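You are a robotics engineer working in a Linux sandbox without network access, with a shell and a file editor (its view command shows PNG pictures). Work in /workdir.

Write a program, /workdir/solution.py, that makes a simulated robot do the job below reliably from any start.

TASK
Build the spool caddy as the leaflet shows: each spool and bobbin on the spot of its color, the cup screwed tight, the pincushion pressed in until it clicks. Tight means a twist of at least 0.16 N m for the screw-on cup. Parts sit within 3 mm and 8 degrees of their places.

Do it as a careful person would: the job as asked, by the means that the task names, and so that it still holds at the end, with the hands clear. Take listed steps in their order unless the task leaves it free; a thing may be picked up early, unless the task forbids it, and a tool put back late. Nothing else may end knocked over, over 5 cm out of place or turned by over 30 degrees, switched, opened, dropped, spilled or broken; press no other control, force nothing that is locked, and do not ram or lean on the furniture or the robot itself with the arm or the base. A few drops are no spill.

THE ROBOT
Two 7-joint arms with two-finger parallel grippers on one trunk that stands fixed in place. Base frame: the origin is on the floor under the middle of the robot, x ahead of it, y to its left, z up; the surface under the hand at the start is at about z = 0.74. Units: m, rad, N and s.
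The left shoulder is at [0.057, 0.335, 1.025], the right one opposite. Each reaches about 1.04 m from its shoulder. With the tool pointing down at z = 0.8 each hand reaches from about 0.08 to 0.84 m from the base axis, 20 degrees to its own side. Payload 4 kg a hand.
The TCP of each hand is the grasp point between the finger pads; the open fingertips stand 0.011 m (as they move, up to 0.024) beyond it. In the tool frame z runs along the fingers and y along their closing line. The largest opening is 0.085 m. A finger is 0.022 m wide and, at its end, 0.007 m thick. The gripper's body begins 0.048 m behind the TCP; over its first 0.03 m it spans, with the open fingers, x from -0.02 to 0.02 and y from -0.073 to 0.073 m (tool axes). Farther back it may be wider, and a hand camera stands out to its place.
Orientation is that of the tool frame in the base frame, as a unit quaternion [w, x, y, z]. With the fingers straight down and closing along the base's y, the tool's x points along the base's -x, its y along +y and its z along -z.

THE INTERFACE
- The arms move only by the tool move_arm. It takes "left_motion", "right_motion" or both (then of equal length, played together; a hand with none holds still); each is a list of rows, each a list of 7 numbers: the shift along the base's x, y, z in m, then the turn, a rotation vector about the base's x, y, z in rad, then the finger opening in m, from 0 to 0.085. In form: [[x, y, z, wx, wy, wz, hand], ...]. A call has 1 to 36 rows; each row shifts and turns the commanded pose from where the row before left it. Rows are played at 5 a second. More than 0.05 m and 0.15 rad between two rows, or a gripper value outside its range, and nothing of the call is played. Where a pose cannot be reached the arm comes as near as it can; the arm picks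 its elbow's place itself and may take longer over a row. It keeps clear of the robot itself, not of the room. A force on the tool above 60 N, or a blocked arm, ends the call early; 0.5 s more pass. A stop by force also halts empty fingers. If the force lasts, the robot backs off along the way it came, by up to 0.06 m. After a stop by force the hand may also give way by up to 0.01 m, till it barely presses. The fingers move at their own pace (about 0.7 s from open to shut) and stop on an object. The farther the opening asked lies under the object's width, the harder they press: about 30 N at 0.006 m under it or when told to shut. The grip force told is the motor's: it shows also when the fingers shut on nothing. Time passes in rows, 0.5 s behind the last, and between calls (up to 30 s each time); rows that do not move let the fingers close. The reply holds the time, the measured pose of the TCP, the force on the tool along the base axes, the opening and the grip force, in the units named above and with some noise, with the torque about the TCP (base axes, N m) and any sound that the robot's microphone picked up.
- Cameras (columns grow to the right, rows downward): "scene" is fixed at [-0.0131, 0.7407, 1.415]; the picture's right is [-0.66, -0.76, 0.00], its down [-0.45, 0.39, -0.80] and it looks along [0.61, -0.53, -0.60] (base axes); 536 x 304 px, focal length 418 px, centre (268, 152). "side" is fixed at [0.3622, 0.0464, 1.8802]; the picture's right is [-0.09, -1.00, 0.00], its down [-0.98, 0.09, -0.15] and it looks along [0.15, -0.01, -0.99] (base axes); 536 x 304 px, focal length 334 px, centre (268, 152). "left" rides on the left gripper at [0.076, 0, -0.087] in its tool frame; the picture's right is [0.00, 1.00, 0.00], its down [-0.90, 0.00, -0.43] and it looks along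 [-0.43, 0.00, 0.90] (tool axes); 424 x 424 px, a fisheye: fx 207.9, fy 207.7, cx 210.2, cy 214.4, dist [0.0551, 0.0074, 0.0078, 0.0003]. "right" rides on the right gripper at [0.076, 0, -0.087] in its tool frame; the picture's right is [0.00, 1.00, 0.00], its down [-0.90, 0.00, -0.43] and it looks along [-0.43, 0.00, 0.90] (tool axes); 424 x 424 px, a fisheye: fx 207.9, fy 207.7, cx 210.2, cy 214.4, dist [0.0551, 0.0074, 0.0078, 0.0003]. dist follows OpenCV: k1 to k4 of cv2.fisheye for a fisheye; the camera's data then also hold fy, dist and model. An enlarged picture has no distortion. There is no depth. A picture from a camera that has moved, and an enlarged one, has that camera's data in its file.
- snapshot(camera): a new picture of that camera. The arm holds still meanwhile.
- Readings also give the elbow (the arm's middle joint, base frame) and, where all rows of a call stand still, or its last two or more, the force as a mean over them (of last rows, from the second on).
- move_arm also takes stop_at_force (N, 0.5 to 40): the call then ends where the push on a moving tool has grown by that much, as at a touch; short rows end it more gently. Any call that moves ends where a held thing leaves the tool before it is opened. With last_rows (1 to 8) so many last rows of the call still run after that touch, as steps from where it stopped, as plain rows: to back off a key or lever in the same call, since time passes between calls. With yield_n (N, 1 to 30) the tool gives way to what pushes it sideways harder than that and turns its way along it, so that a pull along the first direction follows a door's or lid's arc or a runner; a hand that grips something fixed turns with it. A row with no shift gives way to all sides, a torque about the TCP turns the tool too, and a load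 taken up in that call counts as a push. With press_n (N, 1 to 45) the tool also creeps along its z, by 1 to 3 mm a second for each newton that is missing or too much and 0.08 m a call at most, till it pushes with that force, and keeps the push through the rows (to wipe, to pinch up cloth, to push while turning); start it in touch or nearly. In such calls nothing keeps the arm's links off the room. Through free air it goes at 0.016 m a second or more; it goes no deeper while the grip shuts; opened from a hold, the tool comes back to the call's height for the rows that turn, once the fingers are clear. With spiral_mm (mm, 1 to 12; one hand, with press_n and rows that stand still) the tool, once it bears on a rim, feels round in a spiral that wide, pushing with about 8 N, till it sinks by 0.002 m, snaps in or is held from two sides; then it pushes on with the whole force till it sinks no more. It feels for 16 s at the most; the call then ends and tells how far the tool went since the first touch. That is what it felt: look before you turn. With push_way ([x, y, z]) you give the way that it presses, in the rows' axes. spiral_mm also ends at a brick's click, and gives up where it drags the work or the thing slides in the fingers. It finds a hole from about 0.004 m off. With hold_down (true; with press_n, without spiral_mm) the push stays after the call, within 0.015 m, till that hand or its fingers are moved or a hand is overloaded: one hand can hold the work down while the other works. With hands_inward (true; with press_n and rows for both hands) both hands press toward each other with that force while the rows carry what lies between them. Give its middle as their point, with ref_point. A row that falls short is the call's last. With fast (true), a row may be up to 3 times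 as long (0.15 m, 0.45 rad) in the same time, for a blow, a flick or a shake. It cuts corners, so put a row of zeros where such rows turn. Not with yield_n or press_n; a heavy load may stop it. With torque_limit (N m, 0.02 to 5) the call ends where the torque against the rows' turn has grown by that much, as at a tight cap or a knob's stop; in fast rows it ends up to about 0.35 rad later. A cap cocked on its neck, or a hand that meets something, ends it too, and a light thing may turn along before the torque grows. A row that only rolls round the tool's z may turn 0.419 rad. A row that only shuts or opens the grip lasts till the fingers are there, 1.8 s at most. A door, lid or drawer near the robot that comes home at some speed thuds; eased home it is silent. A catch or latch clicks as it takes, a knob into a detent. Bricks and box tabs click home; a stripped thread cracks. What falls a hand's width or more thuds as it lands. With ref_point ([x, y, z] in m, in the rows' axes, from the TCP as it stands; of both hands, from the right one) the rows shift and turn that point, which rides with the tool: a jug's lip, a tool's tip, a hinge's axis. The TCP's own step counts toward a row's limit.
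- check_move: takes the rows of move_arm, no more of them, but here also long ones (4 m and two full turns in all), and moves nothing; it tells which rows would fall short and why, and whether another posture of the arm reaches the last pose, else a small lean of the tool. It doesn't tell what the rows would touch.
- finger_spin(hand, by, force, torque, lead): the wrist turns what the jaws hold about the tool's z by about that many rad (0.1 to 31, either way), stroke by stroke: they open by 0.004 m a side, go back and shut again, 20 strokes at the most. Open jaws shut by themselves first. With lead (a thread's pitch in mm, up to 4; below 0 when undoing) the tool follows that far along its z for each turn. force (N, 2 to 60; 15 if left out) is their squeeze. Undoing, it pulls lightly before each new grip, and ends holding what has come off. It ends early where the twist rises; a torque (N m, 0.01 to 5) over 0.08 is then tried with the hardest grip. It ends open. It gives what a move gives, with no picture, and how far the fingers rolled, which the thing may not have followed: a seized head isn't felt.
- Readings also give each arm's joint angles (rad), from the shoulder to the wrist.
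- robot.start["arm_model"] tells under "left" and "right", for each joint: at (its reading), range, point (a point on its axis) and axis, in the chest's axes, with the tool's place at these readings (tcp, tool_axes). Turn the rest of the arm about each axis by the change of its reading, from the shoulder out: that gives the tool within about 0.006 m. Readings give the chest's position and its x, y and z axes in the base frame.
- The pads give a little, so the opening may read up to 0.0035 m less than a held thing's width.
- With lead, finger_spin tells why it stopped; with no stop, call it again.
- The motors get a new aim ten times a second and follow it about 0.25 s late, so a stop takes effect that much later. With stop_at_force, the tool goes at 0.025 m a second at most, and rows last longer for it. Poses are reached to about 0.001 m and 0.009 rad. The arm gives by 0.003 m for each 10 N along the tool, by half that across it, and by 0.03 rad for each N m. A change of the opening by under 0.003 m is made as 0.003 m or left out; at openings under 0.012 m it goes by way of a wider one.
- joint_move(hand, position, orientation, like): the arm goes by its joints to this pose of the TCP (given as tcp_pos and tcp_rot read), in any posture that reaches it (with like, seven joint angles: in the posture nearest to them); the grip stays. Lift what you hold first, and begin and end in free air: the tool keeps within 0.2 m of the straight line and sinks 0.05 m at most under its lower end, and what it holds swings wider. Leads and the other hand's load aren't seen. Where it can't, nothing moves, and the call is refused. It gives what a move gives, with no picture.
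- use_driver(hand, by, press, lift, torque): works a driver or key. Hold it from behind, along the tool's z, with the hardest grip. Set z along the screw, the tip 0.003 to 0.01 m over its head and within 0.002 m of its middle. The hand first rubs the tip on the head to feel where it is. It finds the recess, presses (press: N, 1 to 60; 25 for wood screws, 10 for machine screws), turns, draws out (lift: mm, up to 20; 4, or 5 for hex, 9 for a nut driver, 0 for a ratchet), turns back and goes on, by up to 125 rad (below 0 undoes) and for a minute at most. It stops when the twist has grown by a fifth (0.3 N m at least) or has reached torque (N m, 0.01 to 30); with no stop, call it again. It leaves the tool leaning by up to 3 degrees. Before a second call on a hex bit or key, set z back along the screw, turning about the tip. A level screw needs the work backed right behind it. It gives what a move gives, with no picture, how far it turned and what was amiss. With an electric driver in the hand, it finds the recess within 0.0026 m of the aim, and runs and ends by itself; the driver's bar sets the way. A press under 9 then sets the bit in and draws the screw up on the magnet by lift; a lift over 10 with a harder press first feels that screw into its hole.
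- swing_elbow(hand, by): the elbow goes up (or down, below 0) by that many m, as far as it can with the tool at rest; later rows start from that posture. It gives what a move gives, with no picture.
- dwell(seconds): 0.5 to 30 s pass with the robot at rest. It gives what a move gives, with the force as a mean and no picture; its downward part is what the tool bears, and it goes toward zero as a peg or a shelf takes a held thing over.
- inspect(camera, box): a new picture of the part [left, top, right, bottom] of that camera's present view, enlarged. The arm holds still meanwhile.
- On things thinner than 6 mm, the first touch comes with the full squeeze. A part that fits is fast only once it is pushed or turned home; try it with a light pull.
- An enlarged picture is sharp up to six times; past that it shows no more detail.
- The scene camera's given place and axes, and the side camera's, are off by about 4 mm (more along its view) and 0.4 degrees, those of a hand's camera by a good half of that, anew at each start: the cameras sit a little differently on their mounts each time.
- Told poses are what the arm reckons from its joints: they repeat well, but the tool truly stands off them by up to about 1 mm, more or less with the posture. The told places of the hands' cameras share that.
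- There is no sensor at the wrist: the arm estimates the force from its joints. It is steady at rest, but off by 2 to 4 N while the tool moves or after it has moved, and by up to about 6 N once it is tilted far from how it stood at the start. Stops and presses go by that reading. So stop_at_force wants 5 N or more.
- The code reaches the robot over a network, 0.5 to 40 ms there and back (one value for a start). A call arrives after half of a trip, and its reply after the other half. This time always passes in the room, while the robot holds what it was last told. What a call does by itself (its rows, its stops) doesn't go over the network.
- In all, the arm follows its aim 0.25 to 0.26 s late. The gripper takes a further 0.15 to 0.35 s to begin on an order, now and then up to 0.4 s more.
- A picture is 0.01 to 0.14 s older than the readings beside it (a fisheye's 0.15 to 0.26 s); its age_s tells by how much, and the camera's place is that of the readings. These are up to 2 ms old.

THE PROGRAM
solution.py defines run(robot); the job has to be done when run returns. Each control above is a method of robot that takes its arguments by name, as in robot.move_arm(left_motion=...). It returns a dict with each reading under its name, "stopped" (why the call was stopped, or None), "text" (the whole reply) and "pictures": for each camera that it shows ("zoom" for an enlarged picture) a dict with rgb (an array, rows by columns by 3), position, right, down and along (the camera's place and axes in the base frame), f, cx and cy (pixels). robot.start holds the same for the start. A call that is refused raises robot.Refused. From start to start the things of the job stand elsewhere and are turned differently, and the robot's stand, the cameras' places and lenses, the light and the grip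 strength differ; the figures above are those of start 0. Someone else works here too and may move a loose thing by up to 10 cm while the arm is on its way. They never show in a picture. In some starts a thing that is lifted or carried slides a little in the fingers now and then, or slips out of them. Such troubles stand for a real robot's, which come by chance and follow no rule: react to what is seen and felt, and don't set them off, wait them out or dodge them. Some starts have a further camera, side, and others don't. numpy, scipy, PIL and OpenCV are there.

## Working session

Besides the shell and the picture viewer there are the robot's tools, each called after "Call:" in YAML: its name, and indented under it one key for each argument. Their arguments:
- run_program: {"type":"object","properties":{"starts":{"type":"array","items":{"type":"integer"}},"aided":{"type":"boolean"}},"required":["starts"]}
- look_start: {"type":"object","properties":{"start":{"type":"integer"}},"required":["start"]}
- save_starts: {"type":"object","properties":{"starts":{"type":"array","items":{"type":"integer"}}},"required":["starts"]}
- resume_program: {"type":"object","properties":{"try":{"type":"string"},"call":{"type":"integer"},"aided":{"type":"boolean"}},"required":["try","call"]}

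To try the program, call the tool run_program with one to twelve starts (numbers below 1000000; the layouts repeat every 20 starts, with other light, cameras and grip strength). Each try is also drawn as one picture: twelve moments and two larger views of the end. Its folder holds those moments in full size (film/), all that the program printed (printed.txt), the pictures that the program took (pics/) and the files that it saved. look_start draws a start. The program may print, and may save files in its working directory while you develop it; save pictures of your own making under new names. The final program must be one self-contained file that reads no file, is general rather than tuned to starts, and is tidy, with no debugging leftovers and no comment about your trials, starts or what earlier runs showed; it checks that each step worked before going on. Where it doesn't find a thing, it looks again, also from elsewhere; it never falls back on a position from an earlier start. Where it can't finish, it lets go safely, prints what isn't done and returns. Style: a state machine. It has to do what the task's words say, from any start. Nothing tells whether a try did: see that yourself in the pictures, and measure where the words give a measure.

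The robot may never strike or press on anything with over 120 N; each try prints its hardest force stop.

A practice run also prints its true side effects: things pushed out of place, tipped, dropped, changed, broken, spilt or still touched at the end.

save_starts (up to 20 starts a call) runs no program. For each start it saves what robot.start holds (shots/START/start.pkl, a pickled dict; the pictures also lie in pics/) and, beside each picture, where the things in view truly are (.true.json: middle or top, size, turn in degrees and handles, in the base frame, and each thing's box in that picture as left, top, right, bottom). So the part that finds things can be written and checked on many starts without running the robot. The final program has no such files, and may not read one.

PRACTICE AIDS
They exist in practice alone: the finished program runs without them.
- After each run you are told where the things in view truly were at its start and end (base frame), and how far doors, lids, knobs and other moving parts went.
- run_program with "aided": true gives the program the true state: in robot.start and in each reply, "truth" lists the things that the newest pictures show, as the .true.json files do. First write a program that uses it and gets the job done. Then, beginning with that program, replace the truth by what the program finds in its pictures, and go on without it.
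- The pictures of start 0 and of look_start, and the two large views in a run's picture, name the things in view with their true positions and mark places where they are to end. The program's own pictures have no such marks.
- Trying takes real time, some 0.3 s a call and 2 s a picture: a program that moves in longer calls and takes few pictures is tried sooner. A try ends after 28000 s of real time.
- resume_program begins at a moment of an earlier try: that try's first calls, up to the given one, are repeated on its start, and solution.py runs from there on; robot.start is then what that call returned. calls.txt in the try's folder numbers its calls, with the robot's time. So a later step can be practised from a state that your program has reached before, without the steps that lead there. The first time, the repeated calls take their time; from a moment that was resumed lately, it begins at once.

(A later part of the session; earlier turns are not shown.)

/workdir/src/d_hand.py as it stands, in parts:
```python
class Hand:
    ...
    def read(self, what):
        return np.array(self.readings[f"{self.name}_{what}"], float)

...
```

Call:
run_program:
  starts: [0,1,2,3,4,5,6,7,8,9]
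  aided: true

```text
start 0: the program ran to its end; ended at 29 s after 20 calls; force stops 0; side effects: none; picture: runs/011_start0/film.png
truly, at the start (base frame, m): caddy base middle [0.653, 0.1, 0.815], turned -90.0 degrees; spool pin middle [0.605, 0.382, 0.778], turned -90.0 degrees; quilting spool middle [0.669, 0.328, 0.762], turned 28.0 degrees; plastic bobbin middle [0.719, -0.047, 0.746], turned 178.0 degrees; spool pin middle [0.605, 0.346, 0.778], turned -90.0 degrees; quilting spool middle [0.68, 0.231, 0.762], turned 114.0 degrees; plastic bobbin middle [0.461, -0.193, 0.746], turned -154.0 degrees; spool pin middle [0.605, 0.31, 0.778], turned -90.0 degrees; quilting spool middle [0.46, 0.314, 0.762], turned -101.0 degrees; plastic bobbin middle [0.776, -0.05, 0.746], turned -43.0 degrees; spool pin middle [0.605, 0.274, 0.778], turned -90.0 degrees; quilting spool middle [0.771, 0.243, 0.762], turned -37.0 degrees; plastic bobbin middle [0.646, -0.3, 0.746], turned 106.0 degrees; spool pin middle [0.605, 0.238, 0.778], turned -90.0 degrees; quilting spool middle [0.557, 0.448, 0.762], turned -149.0 degrees; plastic bobbin middle [0.808, -0.177, 0.746], turned 178.0 degrees
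truly, at the end (base frame, m): caddy base middle [0.653, 0.1, 0.815], turned -90.0 degrees; spool pin middle [0.605, 0.382, 0.778], turned -90.0 degrees; quilting spool middle [0.669, 0.328, 0.762], turned 28.0 degrees; plastic bobbin middle [0.719, -0.047, 0.746], turned 178.0 degrees; spool pin middle [0.605, 0.346, 0.778], turned -90.0 degrees; quilting spool middle [0.68, 0.231, 0.762], turned 114.0 degrees; plastic bobbin middle [0.461, -0.193, 0.746], turned -154.0 degrees; spool pin middle [0.605, 0.31, 0.778], turned -90.0 degrees; quilting spool middle [0.46, 0.314, 0.762], turned -101.0 degrees; plastic bobbin middle [0.776, -0.05, 0.746], turned -43.0 degrees; spool pin middle [0.605, 0.274, 0.778], turned -90.0 degrees; quilting spool middle [0.771, 0.243, 0.762], turned -37.0 degrees; plastic bobbin middle [0.646, -0.3, 0.746], turned 106.0 degrees; spool pin middle [0.605, 0.238, 0.778], turned -90.0 degrees; quilting spool middle [0.557, 0.448, 0.762], turned -149.0 degrees; plastic bobbin middle [0.808, -0.177, 0.746], turned 178.0 degrees

start 1: the program ran to its end; ended at 29 s after 20 calls; force stops 0; side effects: none; picture: runs/011_start1/film.png
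truly, at the start (base frame, m): caddy base middle [0.671, 0.14, 0.815], turned -91.0 degrees; spool pin middle [0.683, 0.44, 0.778], turned -70.0 degrees; quilting spool middle [0.823, 0.476, 0.762], turned 156.0 degrees; plastic bobbin middle [0.624, -0.229, 0.746], turned 157.0 degrees; spool pin middle [0.695, 0.406, 0.778], turned -70.0 degrees; quilting spool middle [0.542, 0.534, 0.762], turned -37.0 degrees; plastic bobbin middle [0.517, 0.041, 0.746], turned -4.0 degrees; spool pin middle [0.708, 0.372, 0.778], turned -70.0 degrees; quilting spool middle [0.892, 0.433, 0.762], turned 105.0 degrees; plastic bobbin middle [0.528, -0.255, 0.746], turned -178.0 degrees; spool pin middle [0.72, 0.339, 0.778], turned -70.0 degrees; quilting spool middle [0.544, 0.418, 0.762], turned -107.0 degrees; plastic bobbin middle [0.678, -0.17, 0.746], turned 123.0 degrees; spool pin middle [0.733, 0.305, 0.778], turned -70.0 degrees; quilting spool middle [0.6, 0.268, 0.762], turned 73.0 degrees; plastic bobbin middle [0.486, -0.105, 0.746], turned -173.0 degrees
truly, at the end (base frame, m): caddy base middle [0.671, 0.14, 0.815], turned -91.0 degrees; quilting spool middle [0.823, 0.476, 0.762], turned 156.0 degrees; plastic bobbin middle [0.624, -0.229, 0.746], turned 157.0 degrees; quilting spool middle [0.542, 0.534, 0.762], turned -37.0 degrees; plastic bobbin middle [0.517, 0.041, 0.746], turned -4.0 degrees; quilting spool middle [0.892, 0.433, 0.762], turned 105.0 degrees; plastic bobbin middle [0.528, -0.255, 0.746], turned -178.0 degrees; quilting spool middle [0.544, 0.418, 0.762], turned -107.0 degrees; plastic bobbin middle [0.678, -0.17, 0.746], turned 123.0 degrees; quilting spool middle [0.6, 0.268, 0.762], turned 73.0 degrees; plastic bobbin middle [0.486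, -0.105, 0.746], turned -173.0 degrees; turned column middle [0.622, -0.149, 0.783], turned -152.0 degrees; bobbin deck middle [0.764, -0.042, 0.755], turned -60.0 degrees; screw-on cup middle [0.878, -0.224, 0.754], turned 46.0 degrees; caddy pincushion middle [0.742, 0.547, 0.759], turned 170.0 degrees; pin block middle [0.708, 0.372, 0.751], turned -70.0 degrees

start 2: the program ran to its end; ended at 29 s after 20 calls; force stops 0; side effects: none; picture: runs/011_start2/film.png
truly, at the start (base frame, m): caddy base middle [0.625, -0.043, 0.815], turned -94.0 degrees; spool pin middle [0.559, 0.307, 0.778], turned -90.0 degrees; quilting spool middle [0.485, 0.311, 0.762], turned 129.0 degrees; plastic bobbin middle [0.688, -0.427, 0.746], turned 38.0 degrees; spool pin middle [0.559, 0.271, 0.778], turned -90.0 degrees; quilting spool middle [0.676, 0.343, 0.762], turned -99.0 degrees; plastic bobbin middle [0.469, 0.061, 0.746], turned 66.0 degrees; spool pin middle [0.559, 0.235, 0.778], turned -90.0 degrees; quilting spool middle [0.531, 0.467, 0.762], turned -29.0 degrees; plastic bobbin middle [0.721, -0.375, 0.746], turned -45.0 degrees; spool pin middle [0.56, 0.199, 0.778], turned -90.0 degrees; quilting spool middle [0.672, 0.209, 0.762], turned -56.0 degrees; plastic bobbin middle [0.459, -0.058, 0.746], turned -25.0 degrees; spool pin middle [0.56, 0.163, 0.778], turned -90.0 degrees; quilting spool middle [0.404, 0.112, 0.762], turned 89.0 degrees; plastic bobbin middle [0.442, -0.151, 0.746], turned 22.0 degrees
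truly, at the end (base frame, m): caddy base middle [0.625, -0.043, 0.815], turned -94.0 degrees; spool pin middle [0.559, 0.307, 0.778], turned -90.0 degrees; quilting spool middle [0.485, 0.311, 0.762], turned 129.0 degrees; plastic bobbin middle [0.688, -0.427, 0.746], turned 38.0 degrees; spool pin middle [0.559, 0.271, 0.778], turned -90.0 degrees; quilting spool middle [0.676, 0.343, 0.762], turned -99.0 degrees; plastic bobbin middle [0.469, 0.061, 0.746], turned 66.0 degrees; spool pin middle [0.559, 0.235, 0.778], turned -90.0 degrees; quilting spool middle [0.531, 0.467, 0.762], turned -29.0 degrees; plastic bobbin middle [0.721, -0.375, 0.746], turned -45.0 degrees; spool pin middle [0.56, 0.199, 0.778], turned -90.0 degrees; quilting spool middle [0.672, 0.209, 0.762], turned -56.0 degrees; plastic bobbin middle [0.459, -0.058, 0.746], turned -25.0 degrees; spool pin middle [0.56, 0.163, 0.778], turned -90.0 degrees; quilting spool middle [0.404, 0.112, 0.762], turned 89.0 degrees; plastic bobbin middle [0.442, -0.151, 0.746], turned 22.0 degrees

start 3: the program ran to its end; ended at 29 s after 20 calls; force stops 0; side effects: none; picture: runs/011_start3/film.png
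truly, at the start (base frame, m): caddy base middle [0.619, 0.026, 0.815], turned -100.0 degrees; spool pin middle [0.562, 0.36, 0.778], turned -83.0 degrees; quilting spool middle [0.556, 0.417, 0.762], turned -41.0 degrees; plastic bobbin middle [0.36, -0.036, 0.746], turned 89.0 degrees; spool pin middle [0.566, 0.324, 0.778], turned -83.0 degrees; quilting spool middle [0.676, 0.358, 0.762], turned 172.0 degrees; plastic bobbin middle [0.586, -0.108, 0.746], turned -102.0 degrees; spool pin middle [0.57, 0.288, 0.778], turned -83.0 degrees; quilting spool middle [0.393, 0.061, 0.762], turned -117.0 degrees; plastic bobbin middle [0.668, -0.397, 0.746], turned 135.0 degrees; spool pin middle [0.574, 0.253, 0.778], turned -83.0 degrees; quilting spool middle [0.741, 0.349, 0.762], turned -138.0 degrees; plastic bobbin middle [0.737, -0.327, 0.746], turned -46.0 degrees; spool pin middle [0.578, 0.217, 0.778], turned -83.0 degrees; quilting spool middle [0.389, 0.303, 0.762], turned -95.0 degrees; plastic bobbin middle [0.474, -0.216, 0.746], turned -142.0 degrees
truly, at the end (base frame, m): caddy base middle [0.619, 0.026, 0.815], turned -100.0 degrees; spool pin middle [0.562, 0.36, 0.778], turned -83.0 degrees; quilting spool middle [0.556, 0.417, 0.762], turned -41.0 degrees; plastic bobbin middle [0.36, -0.036, 0.746], turned 89.0 degrees; spool pin middle [0.566, 0.324, 0.778], turned -83.0 degrees; quilting spool middle [0.676, 0.358, 0.762], turned 172.0 degrees; plastic bobbin middle [0.586, -0.108, 0.746], turned -102.0 degrees; spool pin middle [0.57, 0.288, 0.778], turned -83.0 degrees; quilting spool middle [0.393, 0.061, 0.762], turned -117.0 degrees; plastic bobbin middle [0.668, -0.397, 0.746], turned 135.0 degrees; spool pin middle [0.574, 0.253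, 0.778], turned -83.0 degrees; quilting spool middle [0.741, 0.349, 0.762], turned -138.0 degrees; plastic bobbin middle [0.737, -0.327, 0.746], turned -46.0 degrees; spool pin middle [0.578, 0.217, 0.778], turned -83.0 degrees; quilting spool middle [0.389, 0.303, 0.762], turned -95.0 degrees; plastic bobbin middle [0.474, -0.216, 0.746], turned -142.0 degrees

start 4: the program ran to its end; ended at 29 s after 20 calls; force stops 0; side effects: none; picture: runs/011_start4/film.png
truly, at the start (base frame, m): caddy base middle [0.683, 0.141, 0.815], turned 92.0 degrees; spool pin middle [0.54, 0.362, 0.778], turned -112.0 degrees; quilting spool middle [0.639, 0.353, 0.762], turned 41.0 degrees; plastic bobbin middle [0.662, -0.231, 0.746], turned 175.0 degrees; spool pin middle [0.527, 0.328, 0.778], turned -112.0 degrees; quilting spool middle [0.696, 0.456, 0.762], turned -2.0 degrees; plastic bobbin middle [0.757, -0.056, 0.746], turned 57.0 degrees; spool pin middle [0.513, 0.295, 0.778], turned -112.0 degrees; quilting spool middle [0.51, 0.522, 0.762], turned 111.0 degrees; plastic bobbin middle [0.5, 0.104, 0.746], turned -54.0 degrees; spool pin middle [0.499, 0.262, 0.778], turned -112.0 degrees; quilting spool middle [0.724, 0.523, 0.762], turned 93.0 degrees; plastic bobbin middle [0.581, -0.227, 0.746], turned -135.0 degrees; spool pin middle [0.485, 0.229, 0.778], turned -112.0 degrees; quilting spool middle [0.734, 0.32, 0.762], turned -28.0 degrees; plastic bobbin middle [0.438, 0.064, 0.746], turned 4.0 degrees
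truly, at the end (base frame, m): caddy base middle [0.683, 0.141, 0.815], turned 92.0 degrees; spool pin middle [0.54, 0.362, 0.778], turned -112.0 degrees; quilting spool middle [0.639, 0.353, 0.762], turned 41.0 degrees; plastic bobbin middle [0.662, -0.231, 0.746], turned 175.0 degrees; spool pin middle [0.527, 0.328, 0.778], turned -112.0 degrees; quilting spool middle [0.696, 0.456, 0.762], turned -2.0 degrees; plastic bobbin middle [0.757, -0.056, 0.746], turned 57.0 degrees; spool pin middle [0.513, 0.295, 0.778], turned -112.0 degrees; quilting spool middle [0.51, 0.522, 0.762], turned 111.0 degrees; plastic bobbin middle [0.5, 0.104, 0.746], turned -54.0 degrees; spool pin middle [0.499, 0.262, 0.778], turned -112.0 degrees; quilting spool middle [0.724, 0.523, 0.762], turned 93.0 degrees; plastic bobbin middle [0.581, -0.227, 0.746], turned -135.0 degrees; spool pin middle [0.485, 0.229, 0.778], turned -112.0 degrees; quilting spool middle [0.734, 0.32, 0.762], turned -28.0 degrees; plastic bobbin middle [0.438, 0.064, 0.746], turned 4.0 degrees

start 5: the program ran to its end; ended at 29 s after 20 calls; force stops 0; side effects: none; picture: runs/011_start5/film.png
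truly, at the start (base frame, m): caddy base middle [0.627, -0.02, 0.815], turned -92.0 degrees; spool pin middle [0.555, 0.332, 0.778], turned -90.0 degrees; quilting spool middle [0.65, 0.199, 0.762], turned 114.0 degrees; plastic bobbin middle [0.739, -0.252, 0.746], turned 27.0 degrees; spool pin middle [0.555, 0.296, 0.778], turned -90.0 degrees; quilting spool middle [0.635, 0.365, 0.762], turned -176.0 degrees; plastic bobbin middle [0.556, 0.123, 0.746], turned 161.0 degrees; spool pin middle [0.555, 0.26, 0.778], turned -90.0 degrees; quilting spool middle [0.494, 0.218, 0.762], turned -52.0 degrees; plastic bobbin middle [0.655, -0.326, 0.746], turned -128.0 degrees; spool pin middle [0.555, 0.224, 0.778], turned -90.0 degrees; quilting spool middle [0.725, 0.276, 0.762], turned -166.0 degrees; plastic bobbin middle [0.451, -0.174, 0.746], turned -47.0 degrees; spool pin middle [0.555, 0.188, 0.778], turned -90.0 degrees; quilting spool middle [0.416, 0.035, 0.762], turned -137.0 degrees; plastic bobbin middle [0.587, -0.46, 0.746], turned 68.0 degrees
truly, at the end (base frame, m): caddy base middle [0.627, -0.02, 0.815], turned -92.0 degrees; spool pin middle [0.555, 0.332, 0.778], turned -90.0 degrees; quilting spool middle [0.65, 0.199, 0.762], turned 114.0 degrees; plastic bobbin middle [0.739, -0.252, 0.746], turned 27.0 degrees; spool pin middle [0.555, 0.296, 0.778], turned -90.0 degrees; quilting spool middle [0.635, 0.365, 0.762], turned -176.0 degrees; plastic bobbin middle [0.556, 0.123, 0.746], turned 161.0 degrees; spool pin middle [0.555, 0.26, 0.778], turned -90.0 degrees; quilting spool middle [0.494, 0.218, 0.762], turned -52.0 degrees; plastic bobbin middle [0.655, -0.326, 0.746], turned -128.0 degrees; spool pin middle [0.555, 0.224,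 0.778], turned -90.0 degrees; quilting spool middle [0.725, 0.276, 0.762], turned -166.0 degrees; plastic bobbin middle [0.451, -0.174, 0.746], turned -47.0 degrees; spool pin middle [0.555, 0.188, 0.778], turned -90.0 degrees; quilting spool middle [0.416, 0.035, 0.762], turned -137.0 degrees; plastic bobbin middle [0.587, -0.46, 0.746], turned 68.0 degrees

start 6: the program ran to its end; ended at 29 s after 20 calls; force stops 0; side effects: none; picture: runs/011_start6/film.png
truly, at the start (base frame, m): caddy base middle [0.609, -0.098, 0.815], turned -91.0 degrees; spool pin middle [0.571, 0.269, 0.778], turned -112.0 degrees; quilting spool middle [0.702, 0.345, 0.762], turned 46.0 degrees; plastic bobbin middle [0.494, -0.325, 0.746], turned 76.0 degrees; spool pin middle [0.558, 0.236, 0.778], turned -112.0 degrees; quilting spool middle [0.708, 0.15, 0.762], turned 172.0 degrees; plastic bobbin middle [0.426, -0.061, 0.746], turned 120.0 degrees; spool pin middle [0.545, 0.202, 0.778], turned -112.0 degrees; quilting spool middle [0.777, 0.182, 0.762], turned -2.0 degrees; plastic bobbin middle [0.774, -0.513, 0.746], turned -9.0 degrees; spool pin middle [0.531, 0.169, 0.778], turned -112.0 degrees; quilting spool middle [0.526, 0.056, 0.762], turned -118.0 degrees; plastic bobbin middle [0.502, -0.226, 0.746], turned -97.0 degrees; spool pin middle [0.518, 0.135, 0.778], turned -112.0 degrees; quilting spool middle [0.662, 0.071, 0.762], turned -45.0 degrees; plastic bobbin middle [0.592, -0.52, 0.746], turned 44.0 degrees
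truly, at the end (base frame, m): caddy base middle [0.609, -0.098, 0.815], turned -91.0 degrees; spool pin middle [0.571, 0.269, 0.778], turned -112.0 degrees; quilting spool middle [0.702, 0.345, 0.762], turned 46.0 degrees; plastic bobbin middle [0.494, -0.325, 0.746], turned 76.0 degrees; spool pin middle [0.558, 0.236, 0.778], turned -112.0 degrees; quilting spool middle [0.708, 0.15, 0.762], turned 172.0 degrees; plastic bobbin middle [0.426, -0.061, 0.746], turned 120.0 degrees; spool pin middle [0.545, 0.202, 0.778], turned -112.0 degrees; quilting spool middle [0.777, 0.182, 0.762], turned -2.0 degrees; plastic bobbin middle [0.774, -0.513, 0.746], turned -9.0 degrees; spool pin middle [0.531, 0.169, 0.778], turned -112.0 degrees; quilting spool middle [0.526, 0.056, 0.762], turned -118.0 degrees; plastic bobbin middle [0.502, -0.226, 0.746], turned -97.0 degrees; spool pin middle [0.518, 0.135, 0.778], turned -112.0 degrees; quilting spool middle [0.662, 0.071, 0.762], turned -45.0 degrees; plastic bobbin middle [0.592, -0.52, 0.746], turned 44.0 degrees

start 7: the program ran to its end; ended at 28 s after 20 calls; force stops 0; side effects: none; picture: runs/011_start7/film.png
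truly, at the start (base frame, m): caddy base middle [0.713, 0.08, 0.815], turned -95.0 degrees; quilting spool middle [0.73, 0.493, 0.762], turned -33.0 degrees; plastic bobbin middle [0.596, -0.381, 0.746], turned 141.0 degrees; quilting spool middle [0.665, 0.498, 0.762], turned 152.0 degrees; plastic bobbin middle [0.909, -0.284, 0.746], turned -37.0 degrees; spool pin middle [0.71, 0.362, 0.778], turned -126.0 degrees; quilting spool middle [0.577, 0.0, 0.762], turned 124.0 degrees; plastic bobbin middle [0.598, -0.249, 0.746], turned -11.0 degrees; spool pin middle [0.689, 0.333, 0.778], turned -126.0 degrees; quilting spool middle [0.869, 0.437, 0.762], turned 147.0 degrees; plastic bobbin middle [0.473, -0.028, 0.746], turned 86.0 degrees; spool pin middle [0.668, 0.304, 0.778], turned -126.0 degrees; quilting spool middle [0.513, 0.459, 0.762], turned -19.0 degrees; plastic bobbin middle [0.54, -0.299, 0.746], turned -111.0 degrees; turned column middle [0.509, -0.185, 0.783], turned 9.0 degrees; bobbin deck middle [0.752, -0.109, 0.755], turned 11.0 degrees
truly, at the end (base frame, m): caddy base middle [0.713, 0.08, 0.815], turned -95.0 degrees; quilting spool middle [0.73, 0.493, 0.762], turned -33.0 degrees; plastic bobbin middle [0.596, -0.381, 0.746], turned 141.0 degrees; quilting spool middle [0.665, 0.498, 0.762], turned 152.0 degrees; plastic bobbin middle [0.909, -0.284, 0.746], turned -37.0 degrees; quilting spool middle [0.577, 0.0, 0.762], turned 124.0 degrees; plastic bobbin middle [0.598, -0.249, 0.746], turned -11.0 degrees; quilting spool middle [0.869, 0.437, 0.762], turned 147.0 degrees; plastic bobbin middle [0.473, -0.028, 0.746], turned 86.0 degrees; spool pin middle [0.668, 0.304, 0.778], turned -126.0 degrees; quilting spool middle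 [0.513, 0.459, 0.762], turned -19.0 degrees; plastic bobbin middle [0.54, -0.299, 0.746], turned -111.0 degrees; turned column middle [0.509, -0.185, 0.783], turned 9.0 degrees; bobbin deck middle [0.752, -0.109, 0.755], turned 11.0 degrees; screw-on cup middle [0.758, -0.313, 0.754], turned -128.0 degrees; caddy pincushion middle [0.767, 0.228, 0.759], turned 84.0 degrees

start 8: the program ran to its end; ended at 29 s after 20 calls; force stops 0; side effects: none; picture: runs/011_start8/film.png
truly, at the start (base frame, m): caddy base middle [0.597, 0.005, 0.815], turned -80.0 degrees; spool pin middle [0.665, 0.378, 0.778], turned -95.0 degrees; quilting spool middle [0.956, 0.377, 0.762], turned 128.0 degrees; plastic bobbin middle [0.646, -0.235, 0.746], turned 44.0 degrees; spool pin middle [0.662, 0.342, 0.778], turned -95.0 degrees; quilting spool middle [0.82, 0.32, 0.762], turned 165.0 degrees; plastic bobbin middle [0.536, -0.25, 0.746], turned -174.0 degrees; spool pin middle [0.659, 0.306, 0.778], turned -95.0 degrees; quilting spool middle [0.756, 0.101, 0.762], turned 32.0 degrees; plastic bobbin middle [0.769, -0.419, 0.746], turned 1.0 degrees; spool pin middle [0.656, 0.27, 0.778], turned -95.0 degrees; quilting spool middle [0.654, 0.177, 0.762], turned -120.0 degrees; plastic bobbin middle [0.62, -0.135, 0.746], turned -159.0 degrees; spool pin middle [0.653, 0.235, 0.778], turned -95.0 degrees; quilting spool middle [0.724, 0.364, 0.762], turned 95.0 degrees; plastic bobbin middle [0.604, -0.322, 0.746], turned -12.0 degrees
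truly, at the end (base frame, m): caddy base middle [0.597, 0.005, 0.815], turned -80.0 degrees; spool pin middle [0.665, 0.378, 0.778], turned -95.0 degrees; quilting spool middle [0.956, 0.377, 0.762], turned 128.0 degrees; plastic bobbin middle [0.646, -0.235, 0.746], turned 44.0 degrees; spool pin middle [0.662, 0.342, 0.778], turned -95.0 degrees; quilting spool middle [0.82, 0.32, 0.762], turned 165.0 degrees; plastic bobbin middle [0.536, -0.25, 0.746], turned -174.0 degrees; spool pin middle [0.659, 0.306, 0.778], turned -95.0 degrees; quilting spool middle [0.756, 0.101, 0.762], turned 32.0 degrees; plastic bobbin middle [0.769, -0.419, 0.746], turned 1.0 degrees; spool pin middle [0.656, 0.27, 0.778], turned -95.0 degrees; quilting spool middle [0.654, 0.177, 0.762], turned -120.0 degrees; plastic bobbin middle [0.62, -0.135, 0.746], turned -159.0 degrees; spool pin middle [0.653, 0.235, 0.778], turned -95.0 degrees; quilting spool middle [0.724, 0.364, 0.762], turned 95.0 degrees; plastic bobbin middle [0.604, -0.322, 0.746], turned -12.0 degrees

start 9: the program ran to its end; ended at 29 s after 20 calls; force stops 0; side effects: none; picture: runs/011_start9/film.png
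truly, at the start (base frame, m): caddy base middle [0.644, -0.014, 0.815], turned -93.0 degrees; spool pin middle [0.635, 0.282, 0.778], turned -78.0 degrees; quilting spool middle [0.772, 0.223, 0.762], turned 50.0 degrees; plastic bobbin middle [0.629, -0.173, 0.746], turned -144.0 degrees; spool pin middle [0.642, 0.247, 0.778], turned -78.0 degrees; quilting spool middle [0.492, 0.164, 0.762], turned -139.0 degrees; plastic bobbin middle [0.77, -0.157, 0.746], turned -113.0 degrees; spool pin middle [0.65, 0.212, 0.778], turned -78.0 degrees; quilting spool middle [0.739, 0.462, 0.762], turned -150.0 degrees; plastic bobbin middle [0.737, -0.428, 0.746], turned -80.0 degrees; spool pin middle [0.657, 0.176, 0.778], turned -78.0 degrees; quilting spool middle [0.745, 0.306, 0.762], turned -45.0 degrees; plastic bobbin middle [0.688, -0.219, 0.746], turned 139.0 degrees; spool pin middle [0.665, 0.141, 0.778], turned -78.0 degrees; quilting spool middle [0.656, 0.43, 0.762], turned -163.0 degrees; plastic bobbin middle [0.509, 0.069, 0.746], turned 143.0 degrees
truly, at the end (base frame, m): caddy base middle [0.644, -0.014, 0.815], turned -93.0 degrees; spool pin middle [0.635, 0.282, 0.778], turned -78.0 degrees; quilting spool middle [0.772, 0.223, 0.762], turned 50.0 degrees; plastic bobbin middle [0.629, -0.173, 0.746], turned -144.0 degrees; spool pin middle [0.642, 0.247, 0.778], turned -78.0 degrees; quilting spool middle [0.492, 0.164, 0.762], turned -139.0 degrees; plastic bobbin middle [0.77, -0.157, 0.746], turned -113.0 degrees; spool pin middle [0.65, 0.212, 0.778], turned -78.0 degrees; quilting spool middle [0.739, 0.462, 0.762], turned -150.0 degrees; plastic bobbin middle [0.737, -0.428, 0.746], turned -80.0 degrees; spool pin middle [0.657,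 0.176, 0.778], turned -78.0 degrees; quilting spool middle [0.745, 0.306, 0.762], turned -45.0 degrees; plastic bobbin middle [0.688, -0.219, 0.746], turned 139.0 degrees; spool pin middle [0.665, 0.141, 0.778], turned -78.0 degrees; quilting spool middle [0.656, 0.43, 0.762], turned -163.0 degrees; plastic bobbin middle [0.509, 0.069, 0.746], turned 143.0 degrees
```

Call:
run_program:
  starts: [10,11,12,13,14,15,16,17,18,19]
  aided: true

```text
start 10: the program ran to its end; ended at 29 s after 20 calls; force stops 0; side effects: none; picture: runs/012_start10/film.png
truly, at the start (base frame, m): caddy base middle [0.725, 0.009, 0.815], turned -175.0 degrees; spool pin middle [0.584, 0.263, 0.778], turned -107.0 degrees; quilting spool middle [0.589, 0.364, 0.762], turned 152.0 degrees; plastic bobbin middle [0.479, -0.153, 0.746], turned -84.0 degrees; spool pin middle [0.574, 0.229, 0.778], turned -107.0 degrees; quilting spool middle [0.687, 0.369, 0.762], turned 106.0 degrees; plastic bobbin middle [0.678, -0.375, 0.746], turned -11.0 degrees; spool pin middle [0.563, 0.194, 0.778], turned -107.0 degrees; quilting spool middle [0.67, 0.297, 0.762], turned -110.0 degrees; plastic bobbin middle [0.921, -0.328, 0.746], turned -95.0 degrees; spool pin middle [0.553, 0.16, 0.778], turned -107.0 degrees; quilting spool middle [0.727, 0.203, 0.762], turned 1.0 degrees; plastic bobbin middle [0.507, -0.333, 0.746], turned 10.0 degrees; spool pin middle [0.543, 0.125, 0.778], turned -107.0 degrees; quilting spool middle [0.552, 0.047, 0.762], turned 114.0 degrees; plastic bobbin middle [0.777, -0.376, 0.746], turned -17.0 degrees
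truly, at the end (base frame, m): caddy base middle [0.725, 0.009, 0.815], turned -175.0 degrees; spool pin middle [0.584, 0.263, 0.778], turned -107.0 degrees; quilting spool middle [0.589, 0.364, 0.762], turned 152.0 degrees; plastic bobbin middle [0.479, -0.153, 0.746], turned -84.0 degrees; spool pin middle [0.574, 0.229, 0.778], turned -107.0 degrees; quilting spool middle [0.687, 0.369, 0.762], turned 106.0 degrees; plastic bobbin middle [0.678, -0.375, 0.746], turned -11.0 degrees; spool pin middle [0.563, 0.194, 0.778], turned -107.0 degrees; quilting spool middle [0.67, 0.297, 0.762], turned -110.0 degrees; plastic bobbin middle [0.921, -0.328, 0.746], turned -95.0 degrees; spool pin middle [0.553, 0.16, 0.778], turned -107.0 degrees; quilting spool middle [0.727, 0.203, 0.762], turned 1.0 degrees; plastic bobbin middle [0.507, -0.333, 0.746], turned 10.0 degrees; spool pin middle [0.543, 0.125, 0.778], turned -107.0 degrees; quilting spool middle [0.552, 0.047, 0.762], turned 114.0 degrees; plastic bobbin middle [0.777, -0.376, 0.746], turned -17.0 degrees

start 11: the program ran to its end; ended at 28 s after 20 calls; force stops 0; side effects: none; picture: runs/012_start11/film.png
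truly, at the start (base frame, m): caddy base middle [0.642, 0.104, 0.815], turned -176.0 degrees; spool pin middle [0.66, 0.386, 0.778], turned -95.0 degrees; quilting spool middle [0.5, 0.011, 0.762], turned 2.0 degrees; plastic bobbin middle [0.774, -0.185, 0.746], turned 154.0 degrees; spool pin middle [0.657, 0.35, 0.778], turned -95.0 degrees; quilting spool middle [0.48, 0.133, 0.762], turned -33.0 degrees; plastic bobbin middle [0.466, -0.043, 0.746], turned 161.0 degrees; spool pin middle [0.654, 0.314, 0.778], turned -95.0 degrees; quilting spool middle [0.579, 0.492, 0.762], turned 65.0 degrees; plastic bobbin middle [0.527, -0.072, 0.746], turned 55.0 degrees; spool pin middle [0.651, 0.278, 0.778], turned -95.0 degrees; quilting spool middle [0.738, 0.379, 0.762], turned -108.0 degrees; plastic bobbin middle [0.472, -0.135, 0.746], turned -34.0 degrees; quilting spool middle [0.455, 0.469, 0.762], turned 106.0 degrees; plastic bobbin middle [0.568, -0.208, 0.746], turned 123.0 degrees; turned column middle [0.434, 0.061, 0.783], turned -45.0 degrees
truly, at the end (base frame, m): caddy base middle [0.642, 0.104, 0.815], turned -176.0 degrees; quilting spool middle [0.5, 0.011, 0.762], turned 2.0 degrees; plastic bobbin middle [0.774, -0.185, 0.746], turned 154.0 degrees; quilting spool middle [0.48, 0.133, 0.762], turned -33.0 degrees; plastic bobbin middle [0.466, -0.043, 0.746], turned 161.0 degrees; spool pin middle [0.654, 0.314, 0.778], turned -95.0 degrees; quilting spool middle [0.579, 0.492, 0.762], turned 65.0 degrees; plastic bobbin middle [0.527, -0.072, 0.746], turned 55.0 degrees; spool pin middle [0.651, 0.278, 0.778], turned -95.0 degrees; quilting spool middle [0.738, 0.379, 0.762], turned -108.0 degrees; plastic bobbin middle [0.472, -0.135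, 0.746], turned -34.0 degrees; spool pin middle [0.648, 0.242, 0.778], turned -95.0 degrees; quilting spool middle [0.455, 0.469, 0.762], turned 106.0 degrees; plastic bobbin middle [0.568, -0.208, 0.746], turned 123.0 degrees; turned column middle [0.434, 0.061, 0.783], turned -45.0 degrees; bobbin deck middle [0.686, -0.097, 0.755], turned -103.0 degrees

start 12: the program ran to its end; ended at 29 s after 20 calls; force stops 0; side effects: none; picture: runs/012_start12/film.png
truly, at the start (base frame, m): caddy base middle [0.684, -0.046, 0.815], turned 86.0 degrees; spool pin middle [0.602, 0.275, 0.778], turned -93.0 degrees; quilting spool middle [0.672, 0.25, 0.762], turned 97.0 degrees; plastic bobbin middle [0.529, 0.024, 0.746], turned 91.0 degrees; spool pin middle [0.6, 0.239, 0.778], turned -93.0 degrees; quilting spool middle [0.709, 0.34, 0.762], turned -57.0 degrees; plastic bobbin middle [0.803, -0.42, 0.746], turned 34.0 degrees; spool pin middle [0.598, 0.203, 0.778], turned -93.0 degrees; quilting spool middle [0.483, 0.074, 0.762], turned -93.0 degrees; plastic bobbin middle [0.55, -0.172, 0.746], turned -178.0 degrees; spool pin middle [0.596, 0.167, 0.778], turned -93.0 degrees; quilting spool middle [0.463, 0.152, 0.762], turned 115.0 degrees; plastic bobbin middle [0.395, -0.294, 0.746], turned -117.0 degrees; spool pin middle [0.593, 0.131, 0.778], turned -93.0 degrees; quilting spool middle [0.676, 0.162, 0.762], turned 44.0 degrees; plastic bobbin middle [0.653, -0.349, 0.746], turned 98.0 degrees
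truly, at the end (base frame, m): caddy base middle [0.684, -0.046, 0.815], turned 86.0 degrees; spool pin middle [0.602, 0.275, 0.778], turned -93.0 degrees; quilting spool middle [0.672, 0.25, 0.762], turned 97.0 degrees; plastic bobbin middle [0.529, 0.024, 0.746], turned 91.0 degrees; spool pin middle [0.6, 0.239, 0.778], turned -93.0 degrees; quilting spool middle [0.709, 0.34, 0.762], turned -57.0 degrees; plastic bobbin middle [0.803, -0.42, 0.746], turned 34.0 degrees; spool pin middle [0.598, 0.203, 0.778], turned -93.0 degrees; quilting spool middle [0.483, 0.074, 0.762], turned -93.0 degrees; plastic bobbin middle [0.55, -0.172, 0.746], turned -178.0 degrees; spool pin middle [0.596, 0.167, 0.778], turned -93.0 degrees; quilting spool middle [0.463, 0.152, 0.762], turned 115.0 degrees; plastic bobbin middle [0.395, -0.294, 0.746], turned -117.0 degrees; spool pin middle [0.593, 0.131, 0.778], turned -93.0 degrees; quilting spool middle [0.676, 0.162, 0.762], turned 44.0 degrees; plastic bobbin middle [0.653, -0.349, 0.746], turned 98.0 degrees

start 13: the program ran to its end; ended at 29 s after 20 calls; force stops 0; side effects: none; picture: runs/012_start13/film.png
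truly, at the start (base frame, m): caddy base middle [0.475, -0.041, 0.815], turned -71.0 degrees; spool pin middle [0.528, 0.275, 0.778], turned -86.0 degrees; quilting spool middle [0.615, 0.291, 0.762], turned 133.0 degrees; plastic bobbin middle [0.557, -0.251, 0.746], turned 119.0 degrees; spool pin middle [0.53, 0.239, 0.778], turned -86.0 degrees; quilting spool middle [0.797, 0.399, 0.762], turned -157.0 degrees; plastic bobbin middle [0.637, -0.012, 0.746], turned -41.0 degrees; spool pin middle [0.533, 0.203, 0.778], turned -86.0 degrees; quilting spool middle [0.692, -0.017, 0.762], turned -95.0 degrees; plastic bobbin middle [0.855, -0.347, 0.746], turned 51.0 degrees; spool pin middle [0.535, 0.167, 0.778], turned -86.0 degrees; quilting spool middle [0.721, 0.249, 0.762], turned 30.0 degrees; plastic bobbin middle [0.401, -0.282, 0.746], turned -37.0 degrees; spool pin middle [0.537, 0.131, 0.778], turned -86.0 degrees; quilting spool middle [0.658, 0.222, 0.762], turned 95.0 degrees; plastic bobbin middle [0.611, -0.298, 0.746], turned 169.0 degrees
truly, at the end (base frame, m): caddy base middle [0.475, -0.041, 0.815], turned -71.0 degrees; spool pin middle [0.528, 0.275, 0.778], turned -86.0 degrees; quilting spool middle [0.615, 0.291, 0.762], turned 133.0 degrees; plastic bobbin middle [0.557, -0.251, 0.746], turned 119.0 degrees; spool pin middle [0.53, 0.239, 0.778], turned -86.0 degrees; quilting spool middle [0.797, 0.399, 0.762], turned -157.0 degrees; plastic bobbin middle [0.637, -0.012, 0.746], turned -41.0 degrees; spool pin middle [0.533, 0.203, 0.778], turned -86.0 degrees; quilting spool middle [0.692, -0.017, 0.762], turned -95.0 degrees; plastic bobbin middle [0.855, -0.347, 0.746], turned 51.0 degrees; spool pin middle [0.535, 0.167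, 0.778], turned -86.0 degrees; quilting spool middle [0.721, 0.249, 0.762], turned 30.0 degrees; plastic bobbin middle [0.401, -0.282, 0.746], turned -37.0 degrees; spool pin middle [0.537, 0.131, 0.778], turned -86.0 degrees; quilting spool middle [0.658, 0.222, 0.762], turned 95.0 degrees; plastic bobbin middle [0.611, -0.298, 0.746], turned 169.0 degrees

start 14: the program ran to its end; ended at 29 s after 20 calls; force stops 0; side effects: none; picture: runs/012_start14/film.png
truly, at the start (base frame, m): caddy base middle [0.655, -0.03, 0.815], turned -90.0 degrees; spool pin middle [0.605, 0.282, 0.778], turned -90.0 degrees; quilting spool middle [0.741, 0.346, 0.762], turned -83.0 degrees; plastic bobbin middle [0.511, -0.027, 0.746], turned -111.0 degrees; spool pin middle [0.605, 0.246, 0.778], turned -90.0 degrees; quilting spool middle [0.635, 0.512, 0.762], turned 117.0 degrees; plastic bobbin middle [0.711, 0.091, 0.746], turned -123.0 degrees; spool pin middle [0.605, 0.21, 0.778], turned -90.0 degrees; quilting spool middle [0.725, 0.229, 0.762], turned -152.0 degrees; plastic bobbin middle [0.637, -0.446, 0.746], turned -158.0 degrees; spool pin middle [0.605, 0.174, 0.778], turned -90.0 degrees; quilting spool middle [0.734, 0.139, 0.762], turned -88.0 degrees; plastic bobbin middle [0.817, -0.257, 0.746], turned 39.0 degrees; spool pin middle [0.605, 0.138, 0.778], turned -90.0 degrees; quilting spool middle [0.482, 0.143, 0.762], turned 116.0 degrees; plastic bobbin middle [0.721, -0.343, 0.746], turned 144.0 degrees
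truly, at the end (base frame, m): caddy base middle [0.655, -0.03, 0.815], turned -90.0 degrees; spool pin middle [0.605, 0.282, 0.778], turned -90.0 degrees; quilting spool middle [0.741, 0.346, 0.762], turned -83.0 degrees; plastic bobbin middle [0.511, -0.027, 0.746], turned -111.0 degrees; spool pin middle [0.605, 0.246, 0.778], turned -90.0 degrees; quilting spool middle [0.635, 0.512, 0.762], turned 117.0 degrees; plastic bobbin middle [0.711, 0.091, 0.746], turned -123.0 degrees; spool pin middle [0.605, 0.21, 0.778], turned -90.0 degrees; quilting spool middle [0.725, 0.229, 0.762], turned -152.0 degrees; plastic bobbin middle [0.637, -0.446, 0.746], turned -158.0 degrees; spool pin middle [0.605, 0.174, 0.778], turned -90.0 degrees; quilting spool middle [0.734, 0.139, 0.762], turned -88.0 degrees; plastic bobbin middle [0.817, -0.257, 0.746], turned 39.0 degrees; spool pin middle [0.605, 0.138, 0.778], turned -90.0 degrees; quilting spool middle [0.482, 0.143, 0.762], turned 116.0 degrees; plastic bobbin middle [0.721, -0.343, 0.746], turned 144.0 degrees

start 15: the program ran to its end; ended at 29 s after 20 calls; force stops 0; side effects: none; picture: runs/012_start15/film.png
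truly, at the start (base frame, m): caddy base middle [0.663, -0.121, 0.815], turned -90.0 degrees; spool pin middle [0.538, 0.154, 0.778], turned -52.0 degrees; quilting spool middle [0.477, -0.029, 0.762], turned 10.0 degrees; plastic bobbin middle [0.434, -0.403, 0.746], turned -136.0 degrees; spool pin middle [0.56, 0.126, 0.778], turned -52.0 degrees; quilting spool middle [0.894, 0.191, 0.762], turned 150.0 degrees; plastic bobbin middle [0.693, 0.05, 0.746], turned 46.0 degrees; spool pin middle [0.582, 0.097, 0.778], turned -52.0 degrees; quilting spool middle [0.467, 0.264, 0.762], turned -47.0 degrees; plastic bobbin middle [0.58, -0.278, 0.746], turned 84.0 degrees; spool pin middle [0.604, 0.069, 0.778], turned -52.0 degrees; quilting spool middle [0.732, 0.29, 0.762], turned -127.0 degrees; plastic bobbin middle [0.527, -0.099, 0.746], turned 164.0 degrees; spool pin middle [0.626, 0.04, 0.778], turned -52.0 degrees; quilting spool middle [0.639, 0.292, 0.762], turned -139.0 degrees; plastic bobbin middle [0.664, -0.512, 0.746], turned 108.0 degrees
truly, at the end (base frame, m): caddy base middle [0.663, -0.121, 0.815], turned -90.0 degrees; spool pin middle [0.538, 0.154, 0.778], turned -52.0 degrees; quilting spool middle [0.477, -0.029, 0.762], turned 10.0 degrees; plastic bobbin middle [0.434, -0.403, 0.746], turned -136.0 degrees; spool pin middle [0.56, 0.126, 0.778], turned -52.0 degrees; quilting spool middle [0.894, 0.191, 0.762], turned 150.0 degrees; plastic bobbin middle [0.693, 0.05, 0.746], turned 46.0 degrees; spool pin middle [0.582, 0.097, 0.778], turned -52.0 degrees; quilting spool middle [0.467, 0.264, 0.762], turned -47.0 degrees; plastic bobbin middle [0.58, -0.278, 0.746], turned 84.0 degrees; spool pin middle [0.604, 0.069, 0.778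], turned -52.0 degrees; quilting spool middle [0.732, 0.29, 0.762], turned -127.0 degrees; plastic bobbin middle [0.527, -0.099, 0.746], turned 164.0 degrees; spool pin middle [0.626, 0.04, 0.778], turned -52.0 degrees; quilting spool middle [0.639, 0.292, 0.762], turned -139.0 degrees; plastic bobbin middle [0.664, -0.512, 0.746], turned 108.0 degrees

start 16: the program ran to its end; ended at 29 s after 20 calls; force stops 0; side effects: none; picture: runs/012_start16/film.png
truly, at the start (base frame, m): caddy base middle [0.544, -0.007, 0.815], turned 86.0 degrees; spool pin middle [0.659, 0.31, 0.778], turned -86.0 degrees; quilting spool middle [0.917, 0.333, 0.762], turned -146.0 degrees; plastic bobbin middle [0.718, -0.387, 0.746], turned 109.0 degrees; spool pin middle [0.662, 0.274, 0.778], turned -86.0 degrees; quilting spool middle [0.587, 0.157, 0.762], turned -100.0 degrees; plastic bobbin middle [0.486, -0.146, 0.746], turned 140.0 degrees; spool pin middle [0.665, 0.238, 0.778], turned -86.0 degrees; quilting spool middle [0.574, 0.33, 0.762], turned -15.0 degrees; plastic bobbin middle [0.884, -0.458, 0.746], turned -132.0 degrees; spool pin middle [0.667, 0.202, 0.778], turned -86.0 degrees; quilting spool middle [0.792, 0.374, 0.762], turned -150.0 degrees; plastic bobbin middle [0.554, -0.317, 0.746], turned -110.0 degrees; spool pin middle [0.67, 0.166, 0.778], turned -86.0 degrees; quilting spool middle [0.787, -0.02, 0.762], turned 37.0 degrees; plastic bobbin middle [0.684, -0.066, 0.746], turned 62.0 degrees
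truly, at the end (base frame, m): caddy base middle [0.544, -0.007, 0.815], turned 86.0 degrees; spool pin middle [0.659, 0.31, 0.778], turned -86.0 degrees; quilting spool middle [0.917, 0.333, 0.762], turned -146.0 degrees; plastic bobbin middle [0.718, -0.387, 0.746], turned 109.0 degrees; spool pin middle [0.662, 0.274, 0.778], turned -86.0 degrees; quilting spool middle [0.587, 0.157, 0.762], turned -100.0 degrees; plastic bobbin middle [0.486, -0.146, 0.746], turned 140.0 degrees; spool pin middle [0.665, 0.238, 0.778], turned -86.0 degrees; quilting spool middle [0.574, 0.33, 0.762], turned -15.0 degrees; plastic bobbin middle [0.884, -0.458, 0.746], turned -132.0 degrees; spool pin middle [0.667, 0.202, 0.778], turned -86.0 degrees; quilting spool middle [0.792, 0.374, 0.762], turned -150.0 degrees; plastic bobbin middle [0.554, -0.317, 0.746], turned -110.0 degrees; spool pin middle [0.67, 0.166, 0.778], turned -86.0 degrees; quilting spool middle [0.787, -0.02, 0.762], turned 37.0 degrees; plastic bobbin middle [0.684, -0.066, 0.746], turned 62.0 degrees

start 17: the program ran to its end; ended at 29 s after 20 calls; force stops 0; side effects: none; picture: runs/012_start17/film.png
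truly, at the start (base frame, m): caddy base middle [0.441, -0.019, 0.815], turned 30.0 degrees; spool pin middle [0.555, 0.309, 0.778], turned -91.0 degrees; quilting spool middle [0.855, 0.319, 0.762], turned 36.0 degrees; plastic bobbin middle [0.511, -0.241, 0.746], turned 80.0 degrees; spool pin middle [0.554, 0.273, 0.778], turned -91.0 degrees; quilting spool middle [0.723, 0.203, 0.762], turned -43.0 degrees; plastic bobbin middle [0.485, -0.296, 0.746], turned -165.0 degrees; spool pin middle [0.553, 0.237, 0.778], turned -91.0 degrees; quilting spool middle [0.629, 0.175, 0.762], turned -89.0 degrees; plastic bobbin middle [0.538, -0.281, 0.746], turned 7.0 degrees; spool pin middle [0.552, 0.201, 0.778], turned -91.0 degrees; quilting spool middle [0.462, 0.164, 0.762], turned -31.0 degrees; plastic bobbin middle [0.49, -0.501, 0.746], turned 0.0 degrees; spool pin middle [0.551, 0.165, 0.778], turned -91.0 degrees; quilting spool middle [0.41, 0.296, 0.762], turned -15.0 degrees; plastic bobbin middle [0.683, -0.289, 0.746], turned 35.0 degrees
truly, at the end (base frame, m): caddy base middle [0.441, -0.019, 0.815], turned 30.0 degrees; spool pin middle [0.555, 0.309, 0.778], turned -91.0 degrees; quilting spool middle [0.855, 0.319, 0.762], turned 36.0 degrees; plastic bobbin middle [0.511, -0.241, 0.746], turned 80.0 degrees; spool pin middle [0.554, 0.273, 0.778], turned -91.0 degrees; quilting spool middle [0.723, 0.203, 0.762], turned -43.0 degrees; plastic bobbin middle [0.485, -0.296, 0.746], turned -165.0 degrees; spool pin middle [0.553, 0.237, 0.778], turned -91.0 degrees; quilting spool middle [0.629, 0.175, 0.762], turned -89.0 degrees; plastic bobbin middle [0.538, -0.281, 0.746], turned 7.0 degrees; spool pin middle [0.552, 0.201, 0.778],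 turned -91.0 degrees; quilting spool middle [0.462, 0.164, 0.762], turned -31.0 degrees; plastic bobbin middle [0.49, -0.501, 0.746], turned 0.0 degrees; spool pin middle [0.551, 0.165, 0.778], turned -91.0 degrees; quilting spool middle [0.41, 0.296, 0.762], turned -15.0 degrees; plastic bobbin middle [0.683, -0.289, 0.746], turned 35.0 degrees

start 18: the program ran to its end; ended at 30 s after 20 calls; force stops 0; side effects: none; picture: runs/012_start18/film.png
truly, at the start (base frame, m): caddy base middle [0.467, -0.232, 0.815], turned -178.0 degrees; spool pin middle [0.57, 0.079, 0.778], turned -83.0 degrees; quilting spool middle [0.711, -0.011, 0.762], turned -97.0 degrees; plastic bobbin middle [0.777, -0.523, 0.746], turned -50.0 degrees; spool pin middle [0.575, 0.043, 0.778], turned -83.0 degrees; quilting spool middle [0.422, 0.076, 0.762], turned 115.0 degrees; plastic bobbin middle [0.564, -0.566, 0.746], turned 9.0 degrees; spool pin middle [0.579, 0.008, 0.778], turned -83.0 degrees; quilting spool middle [0.773, 0.26, 0.762], turned -157.0 degrees; plastic bobbin middle [0.565, -0.402, 0.746], turned -54.0 degrees; spool pin middle [0.583, -0.028, 0.778], turned -83.0 degrees; quilting spool middle [0.702, -0.14, 0.762], turned -100.0 degrees; plastic bobbin middle [0.445, -0.388, 0.746], turned 26.0 degrees; spool pin middle [0.587, -0.064, 0.778], turned -83.0 degrees; quilting spool middle [0.487, -0.018, 0.762], turned -108.0 degrees; plastic bobbin middle [0.67, -0.674, 0.746], turned 165.0 degrees
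truly, at the end (base frame, m): caddy base middle [0.467, -0.232, 0.815], turned -178.0 degrees; spool pin middle [0.57, 0.079, 0.778], turned -83.0 degrees; quilting spool middle [0.711, -0.011, 0.762], turned -97.0 degrees; plastic bobbin middle [0.777, -0.523, 0.746], turned -50.0 degrees; spool pin middle [0.575, 0.043, 0.778], turned -83.0 degrees; quilting spool middle [0.422, 0.076, 0.762], turned 115.0 degrees; plastic bobbin middle [0.564, -0.566, 0.746], turned 9.0 degrees; spool pin middle [0.579, 0.008, 0.778], turned -83.0 degrees; quilting spool middle [0.773, 0.26, 0.762], turned -157.0 degrees; plastic bobbin middle [0.565, -0.402, 0.746], turned -54.0 degrees; spool pin middle [0.583, -0.028, 0.778], turned -83.0 degrees; quilting spool middle [0.702, -0.14, 0.762], turned -100.0 degrees; plastic bobbin middle [0.445, -0.388, 0.746], turned 26.0 degrees; spool pin middle [0.587, -0.064, 0.778], turned -83.0 degrees; quilting spool middle [0.487, -0.018, 0.762], turned -108.0 degrees; plastic bobbin middle [0.67, -0.674, 0.746], turned 165.0 degrees

start 19: the program ran to its end; ended at 29 s after 20 calls; force stops 0; side effects: none; picture: runs/012_start19/film.png
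truly, at the start (base frame, m): caddy base middle [0.604, -0.014, 0.815], turned -70.0 degrees; spool pin middle [0.609, 0.283, 0.778], turned -94.0 degrees; quilting spool middle [0.766, 0.418, 0.762], turned -116.0 degrees; plastic bobbin middle [0.608, -0.498, 0.746], turned -28.0 degrees; spool pin middle [0.606, 0.247, 0.778], turned -94.0 degrees; quilting spool middle [0.708, 0.344, 0.762], turned 28.0 degrees; plastic bobbin middle [0.533, -0.217, 0.746], turned -67.0 degrees; spool pin middle [0.604, 0.211, 0.778], turned -94.0 degrees; quilting spool middle [0.676, 0.252, 0.762], turned 28.0 degrees; plastic bobbin middle [0.509, -0.431, 0.746], turned 77.0 degrees; spool pin middle [0.601, 0.175, 0.778], turned -94.0 degrees; quilting spool middle [0.757, 0.278, 0.762], turned -110.0 degrees; plastic bobbin middle [0.617, -0.361, 0.746], turned -71.0 degrees; spool pin middle [0.599, 0.139, 0.778], turned -94.0 degrees; quilting spool middle [0.493, 0.17, 0.762], turned 11.0 degrees; plastic bobbin middle [0.529, -0.286, 0.746], turned -2.0 degrees
truly, at the end (base frame, m): caddy base middle [0.604, -0.014, 0.815], turned -70.0 degrees; spool pin middle [0.609, 0.283, 0.778], turned -94.0 degrees; quilting spool middle [0.766, 0.418, 0.762], turned -116.0 degrees; plastic bobbin middle [0.608, -0.498, 0.746], turned -28.0 degrees; spool pin middle [0.606, 0.247, 0.778], turned -94.0 degrees; quilting spool middle [0.708, 0.344, 0.762], turned 28.0 degrees; plastic bobbin middle [0.533, -0.217, 0.746], turned -67.0 degrees; spool pin middle [0.604, 0.211, 0.778], turned -94.0 degrees; quilting spool middle [0.676, 0.252, 0.762], turned 28.0 degrees; plastic bobbin middle [0.509, -0.431, 0.746], turned 77.0 degrees; spool pin middle [0.601, 0.175,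 0.778], turned -94.0 degrees; quilting spool middle [0.757, 0.278, 0.762], turned -110.0 degrees; plastic bobbin middle [0.617, -0.361, 0.746], turned -71.0 degrees; spool pin middle [0.599, 0.139, 0.778], turned -94.0 degrees; quilting spool middle [0.493, 0.17, 0.762], turned 11.0 degrees; plastic bobbin middle [0.529, -0.286, 0.746], turned -2.0 degrees
```

```bash
cd /workdir; cat > dev/data.py <<'E'
import pickle,glob,cv2,numpy as np,sys,types
def load(path):
    L=pickle.load(open(path+'/log.pkl','rb'))
    for n,k,r in L:
        for c,p in r['pictures'].items():
            p['rgb']=cv2.imdecode(p.pop('png'),cv2.IMREAD_UNCHANGED)
    return L
def survey_dir(i): return f'/workdir/runs/{"011" if i<10 else "012"}_start{i}'
def truth(L):
    T={}
    for n,k,r in L:
        for t in r.get('truth') or []: T[(t['name'],tuple(t['centre']))]=t
    return list(T.values())
def module(*parts):
    m=types.ModuleType('S'); sys.modules['S']=m
    for f in sorted(glob.glob('/workdir/src/*.py')):
        if not parts or f.split('/')[-1][0] in parts: exec(compile(open(f).read(),f,'exec'),m.__dict__)
    return m
def sheet(ims,out,cols,scale=1):
    h=max(i.shape[0] for i in ims); w=max(i.shape[1] for i in ims); rows=-(-len(ims)//cols)
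    W=np.zeros((rows*h,cols*w,3),'u1')
    for k,i in enumerate(ims): W[k//cols*h:k//cols*h+i.shape[0],k%cols*w:k%cols*w+i.shape[1]]=i
    if scale!=1: W=cv2.resize(W,None,fx=scale,fy=scale,interpolation=cv2.INTER_AREA)
    cv2.imwrite(out,W[...,::-1])
E
python3 - <<'E'
import sys; sys.path.insert(0,'dev')
from data import *
from collections import Counter
ims=[]
for i in range(20):
    L=load(survey_dir(i)); T=truth(L)
    z=[r['pictures']['zoom'] for n,k,r in L if n=='inspect'][0]['rgb']
    z=np.clip(z*(200/np.percentile(z,85)),0,255).astype('u1')
    ims.append(z[100:])
    print(i,len(T),{t['name'].split()[-1]:t['centre'][:2] for t in T if t['name'].split()[-1] not in('pin','spool','bobbin','base')})
sheet(ims,'tmp/a.png',5,0.9)
E
```

```text
0 16 {}
1 21 {'column': [0.622, -0.149], 'deck': [0.764, -0.042], 'cup': [0.878, -0.224], 'pincushion': [0.742, 0.547], 'block': [0.708, 0.372]}
2 16 {}
3 16 {}
4 16 {}
5 16 {}
6 17 {'column': [0.452, -0.218]}
7 19 {'column': [0.509, -0.185], 'deck': [0.752, -0.109], 'cup': [0.758, -0.313]}
8 16 {}
9 16 {}
10 16 {}
11 18 {'column': [0.434, 0.061], 'deck': [0.686, -0.097]}
12 16 {}
13 16 {}
14 16 {}
15 16 {}
16 16 {}
17 16 {}
18 16 {}
19 16 {}
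```

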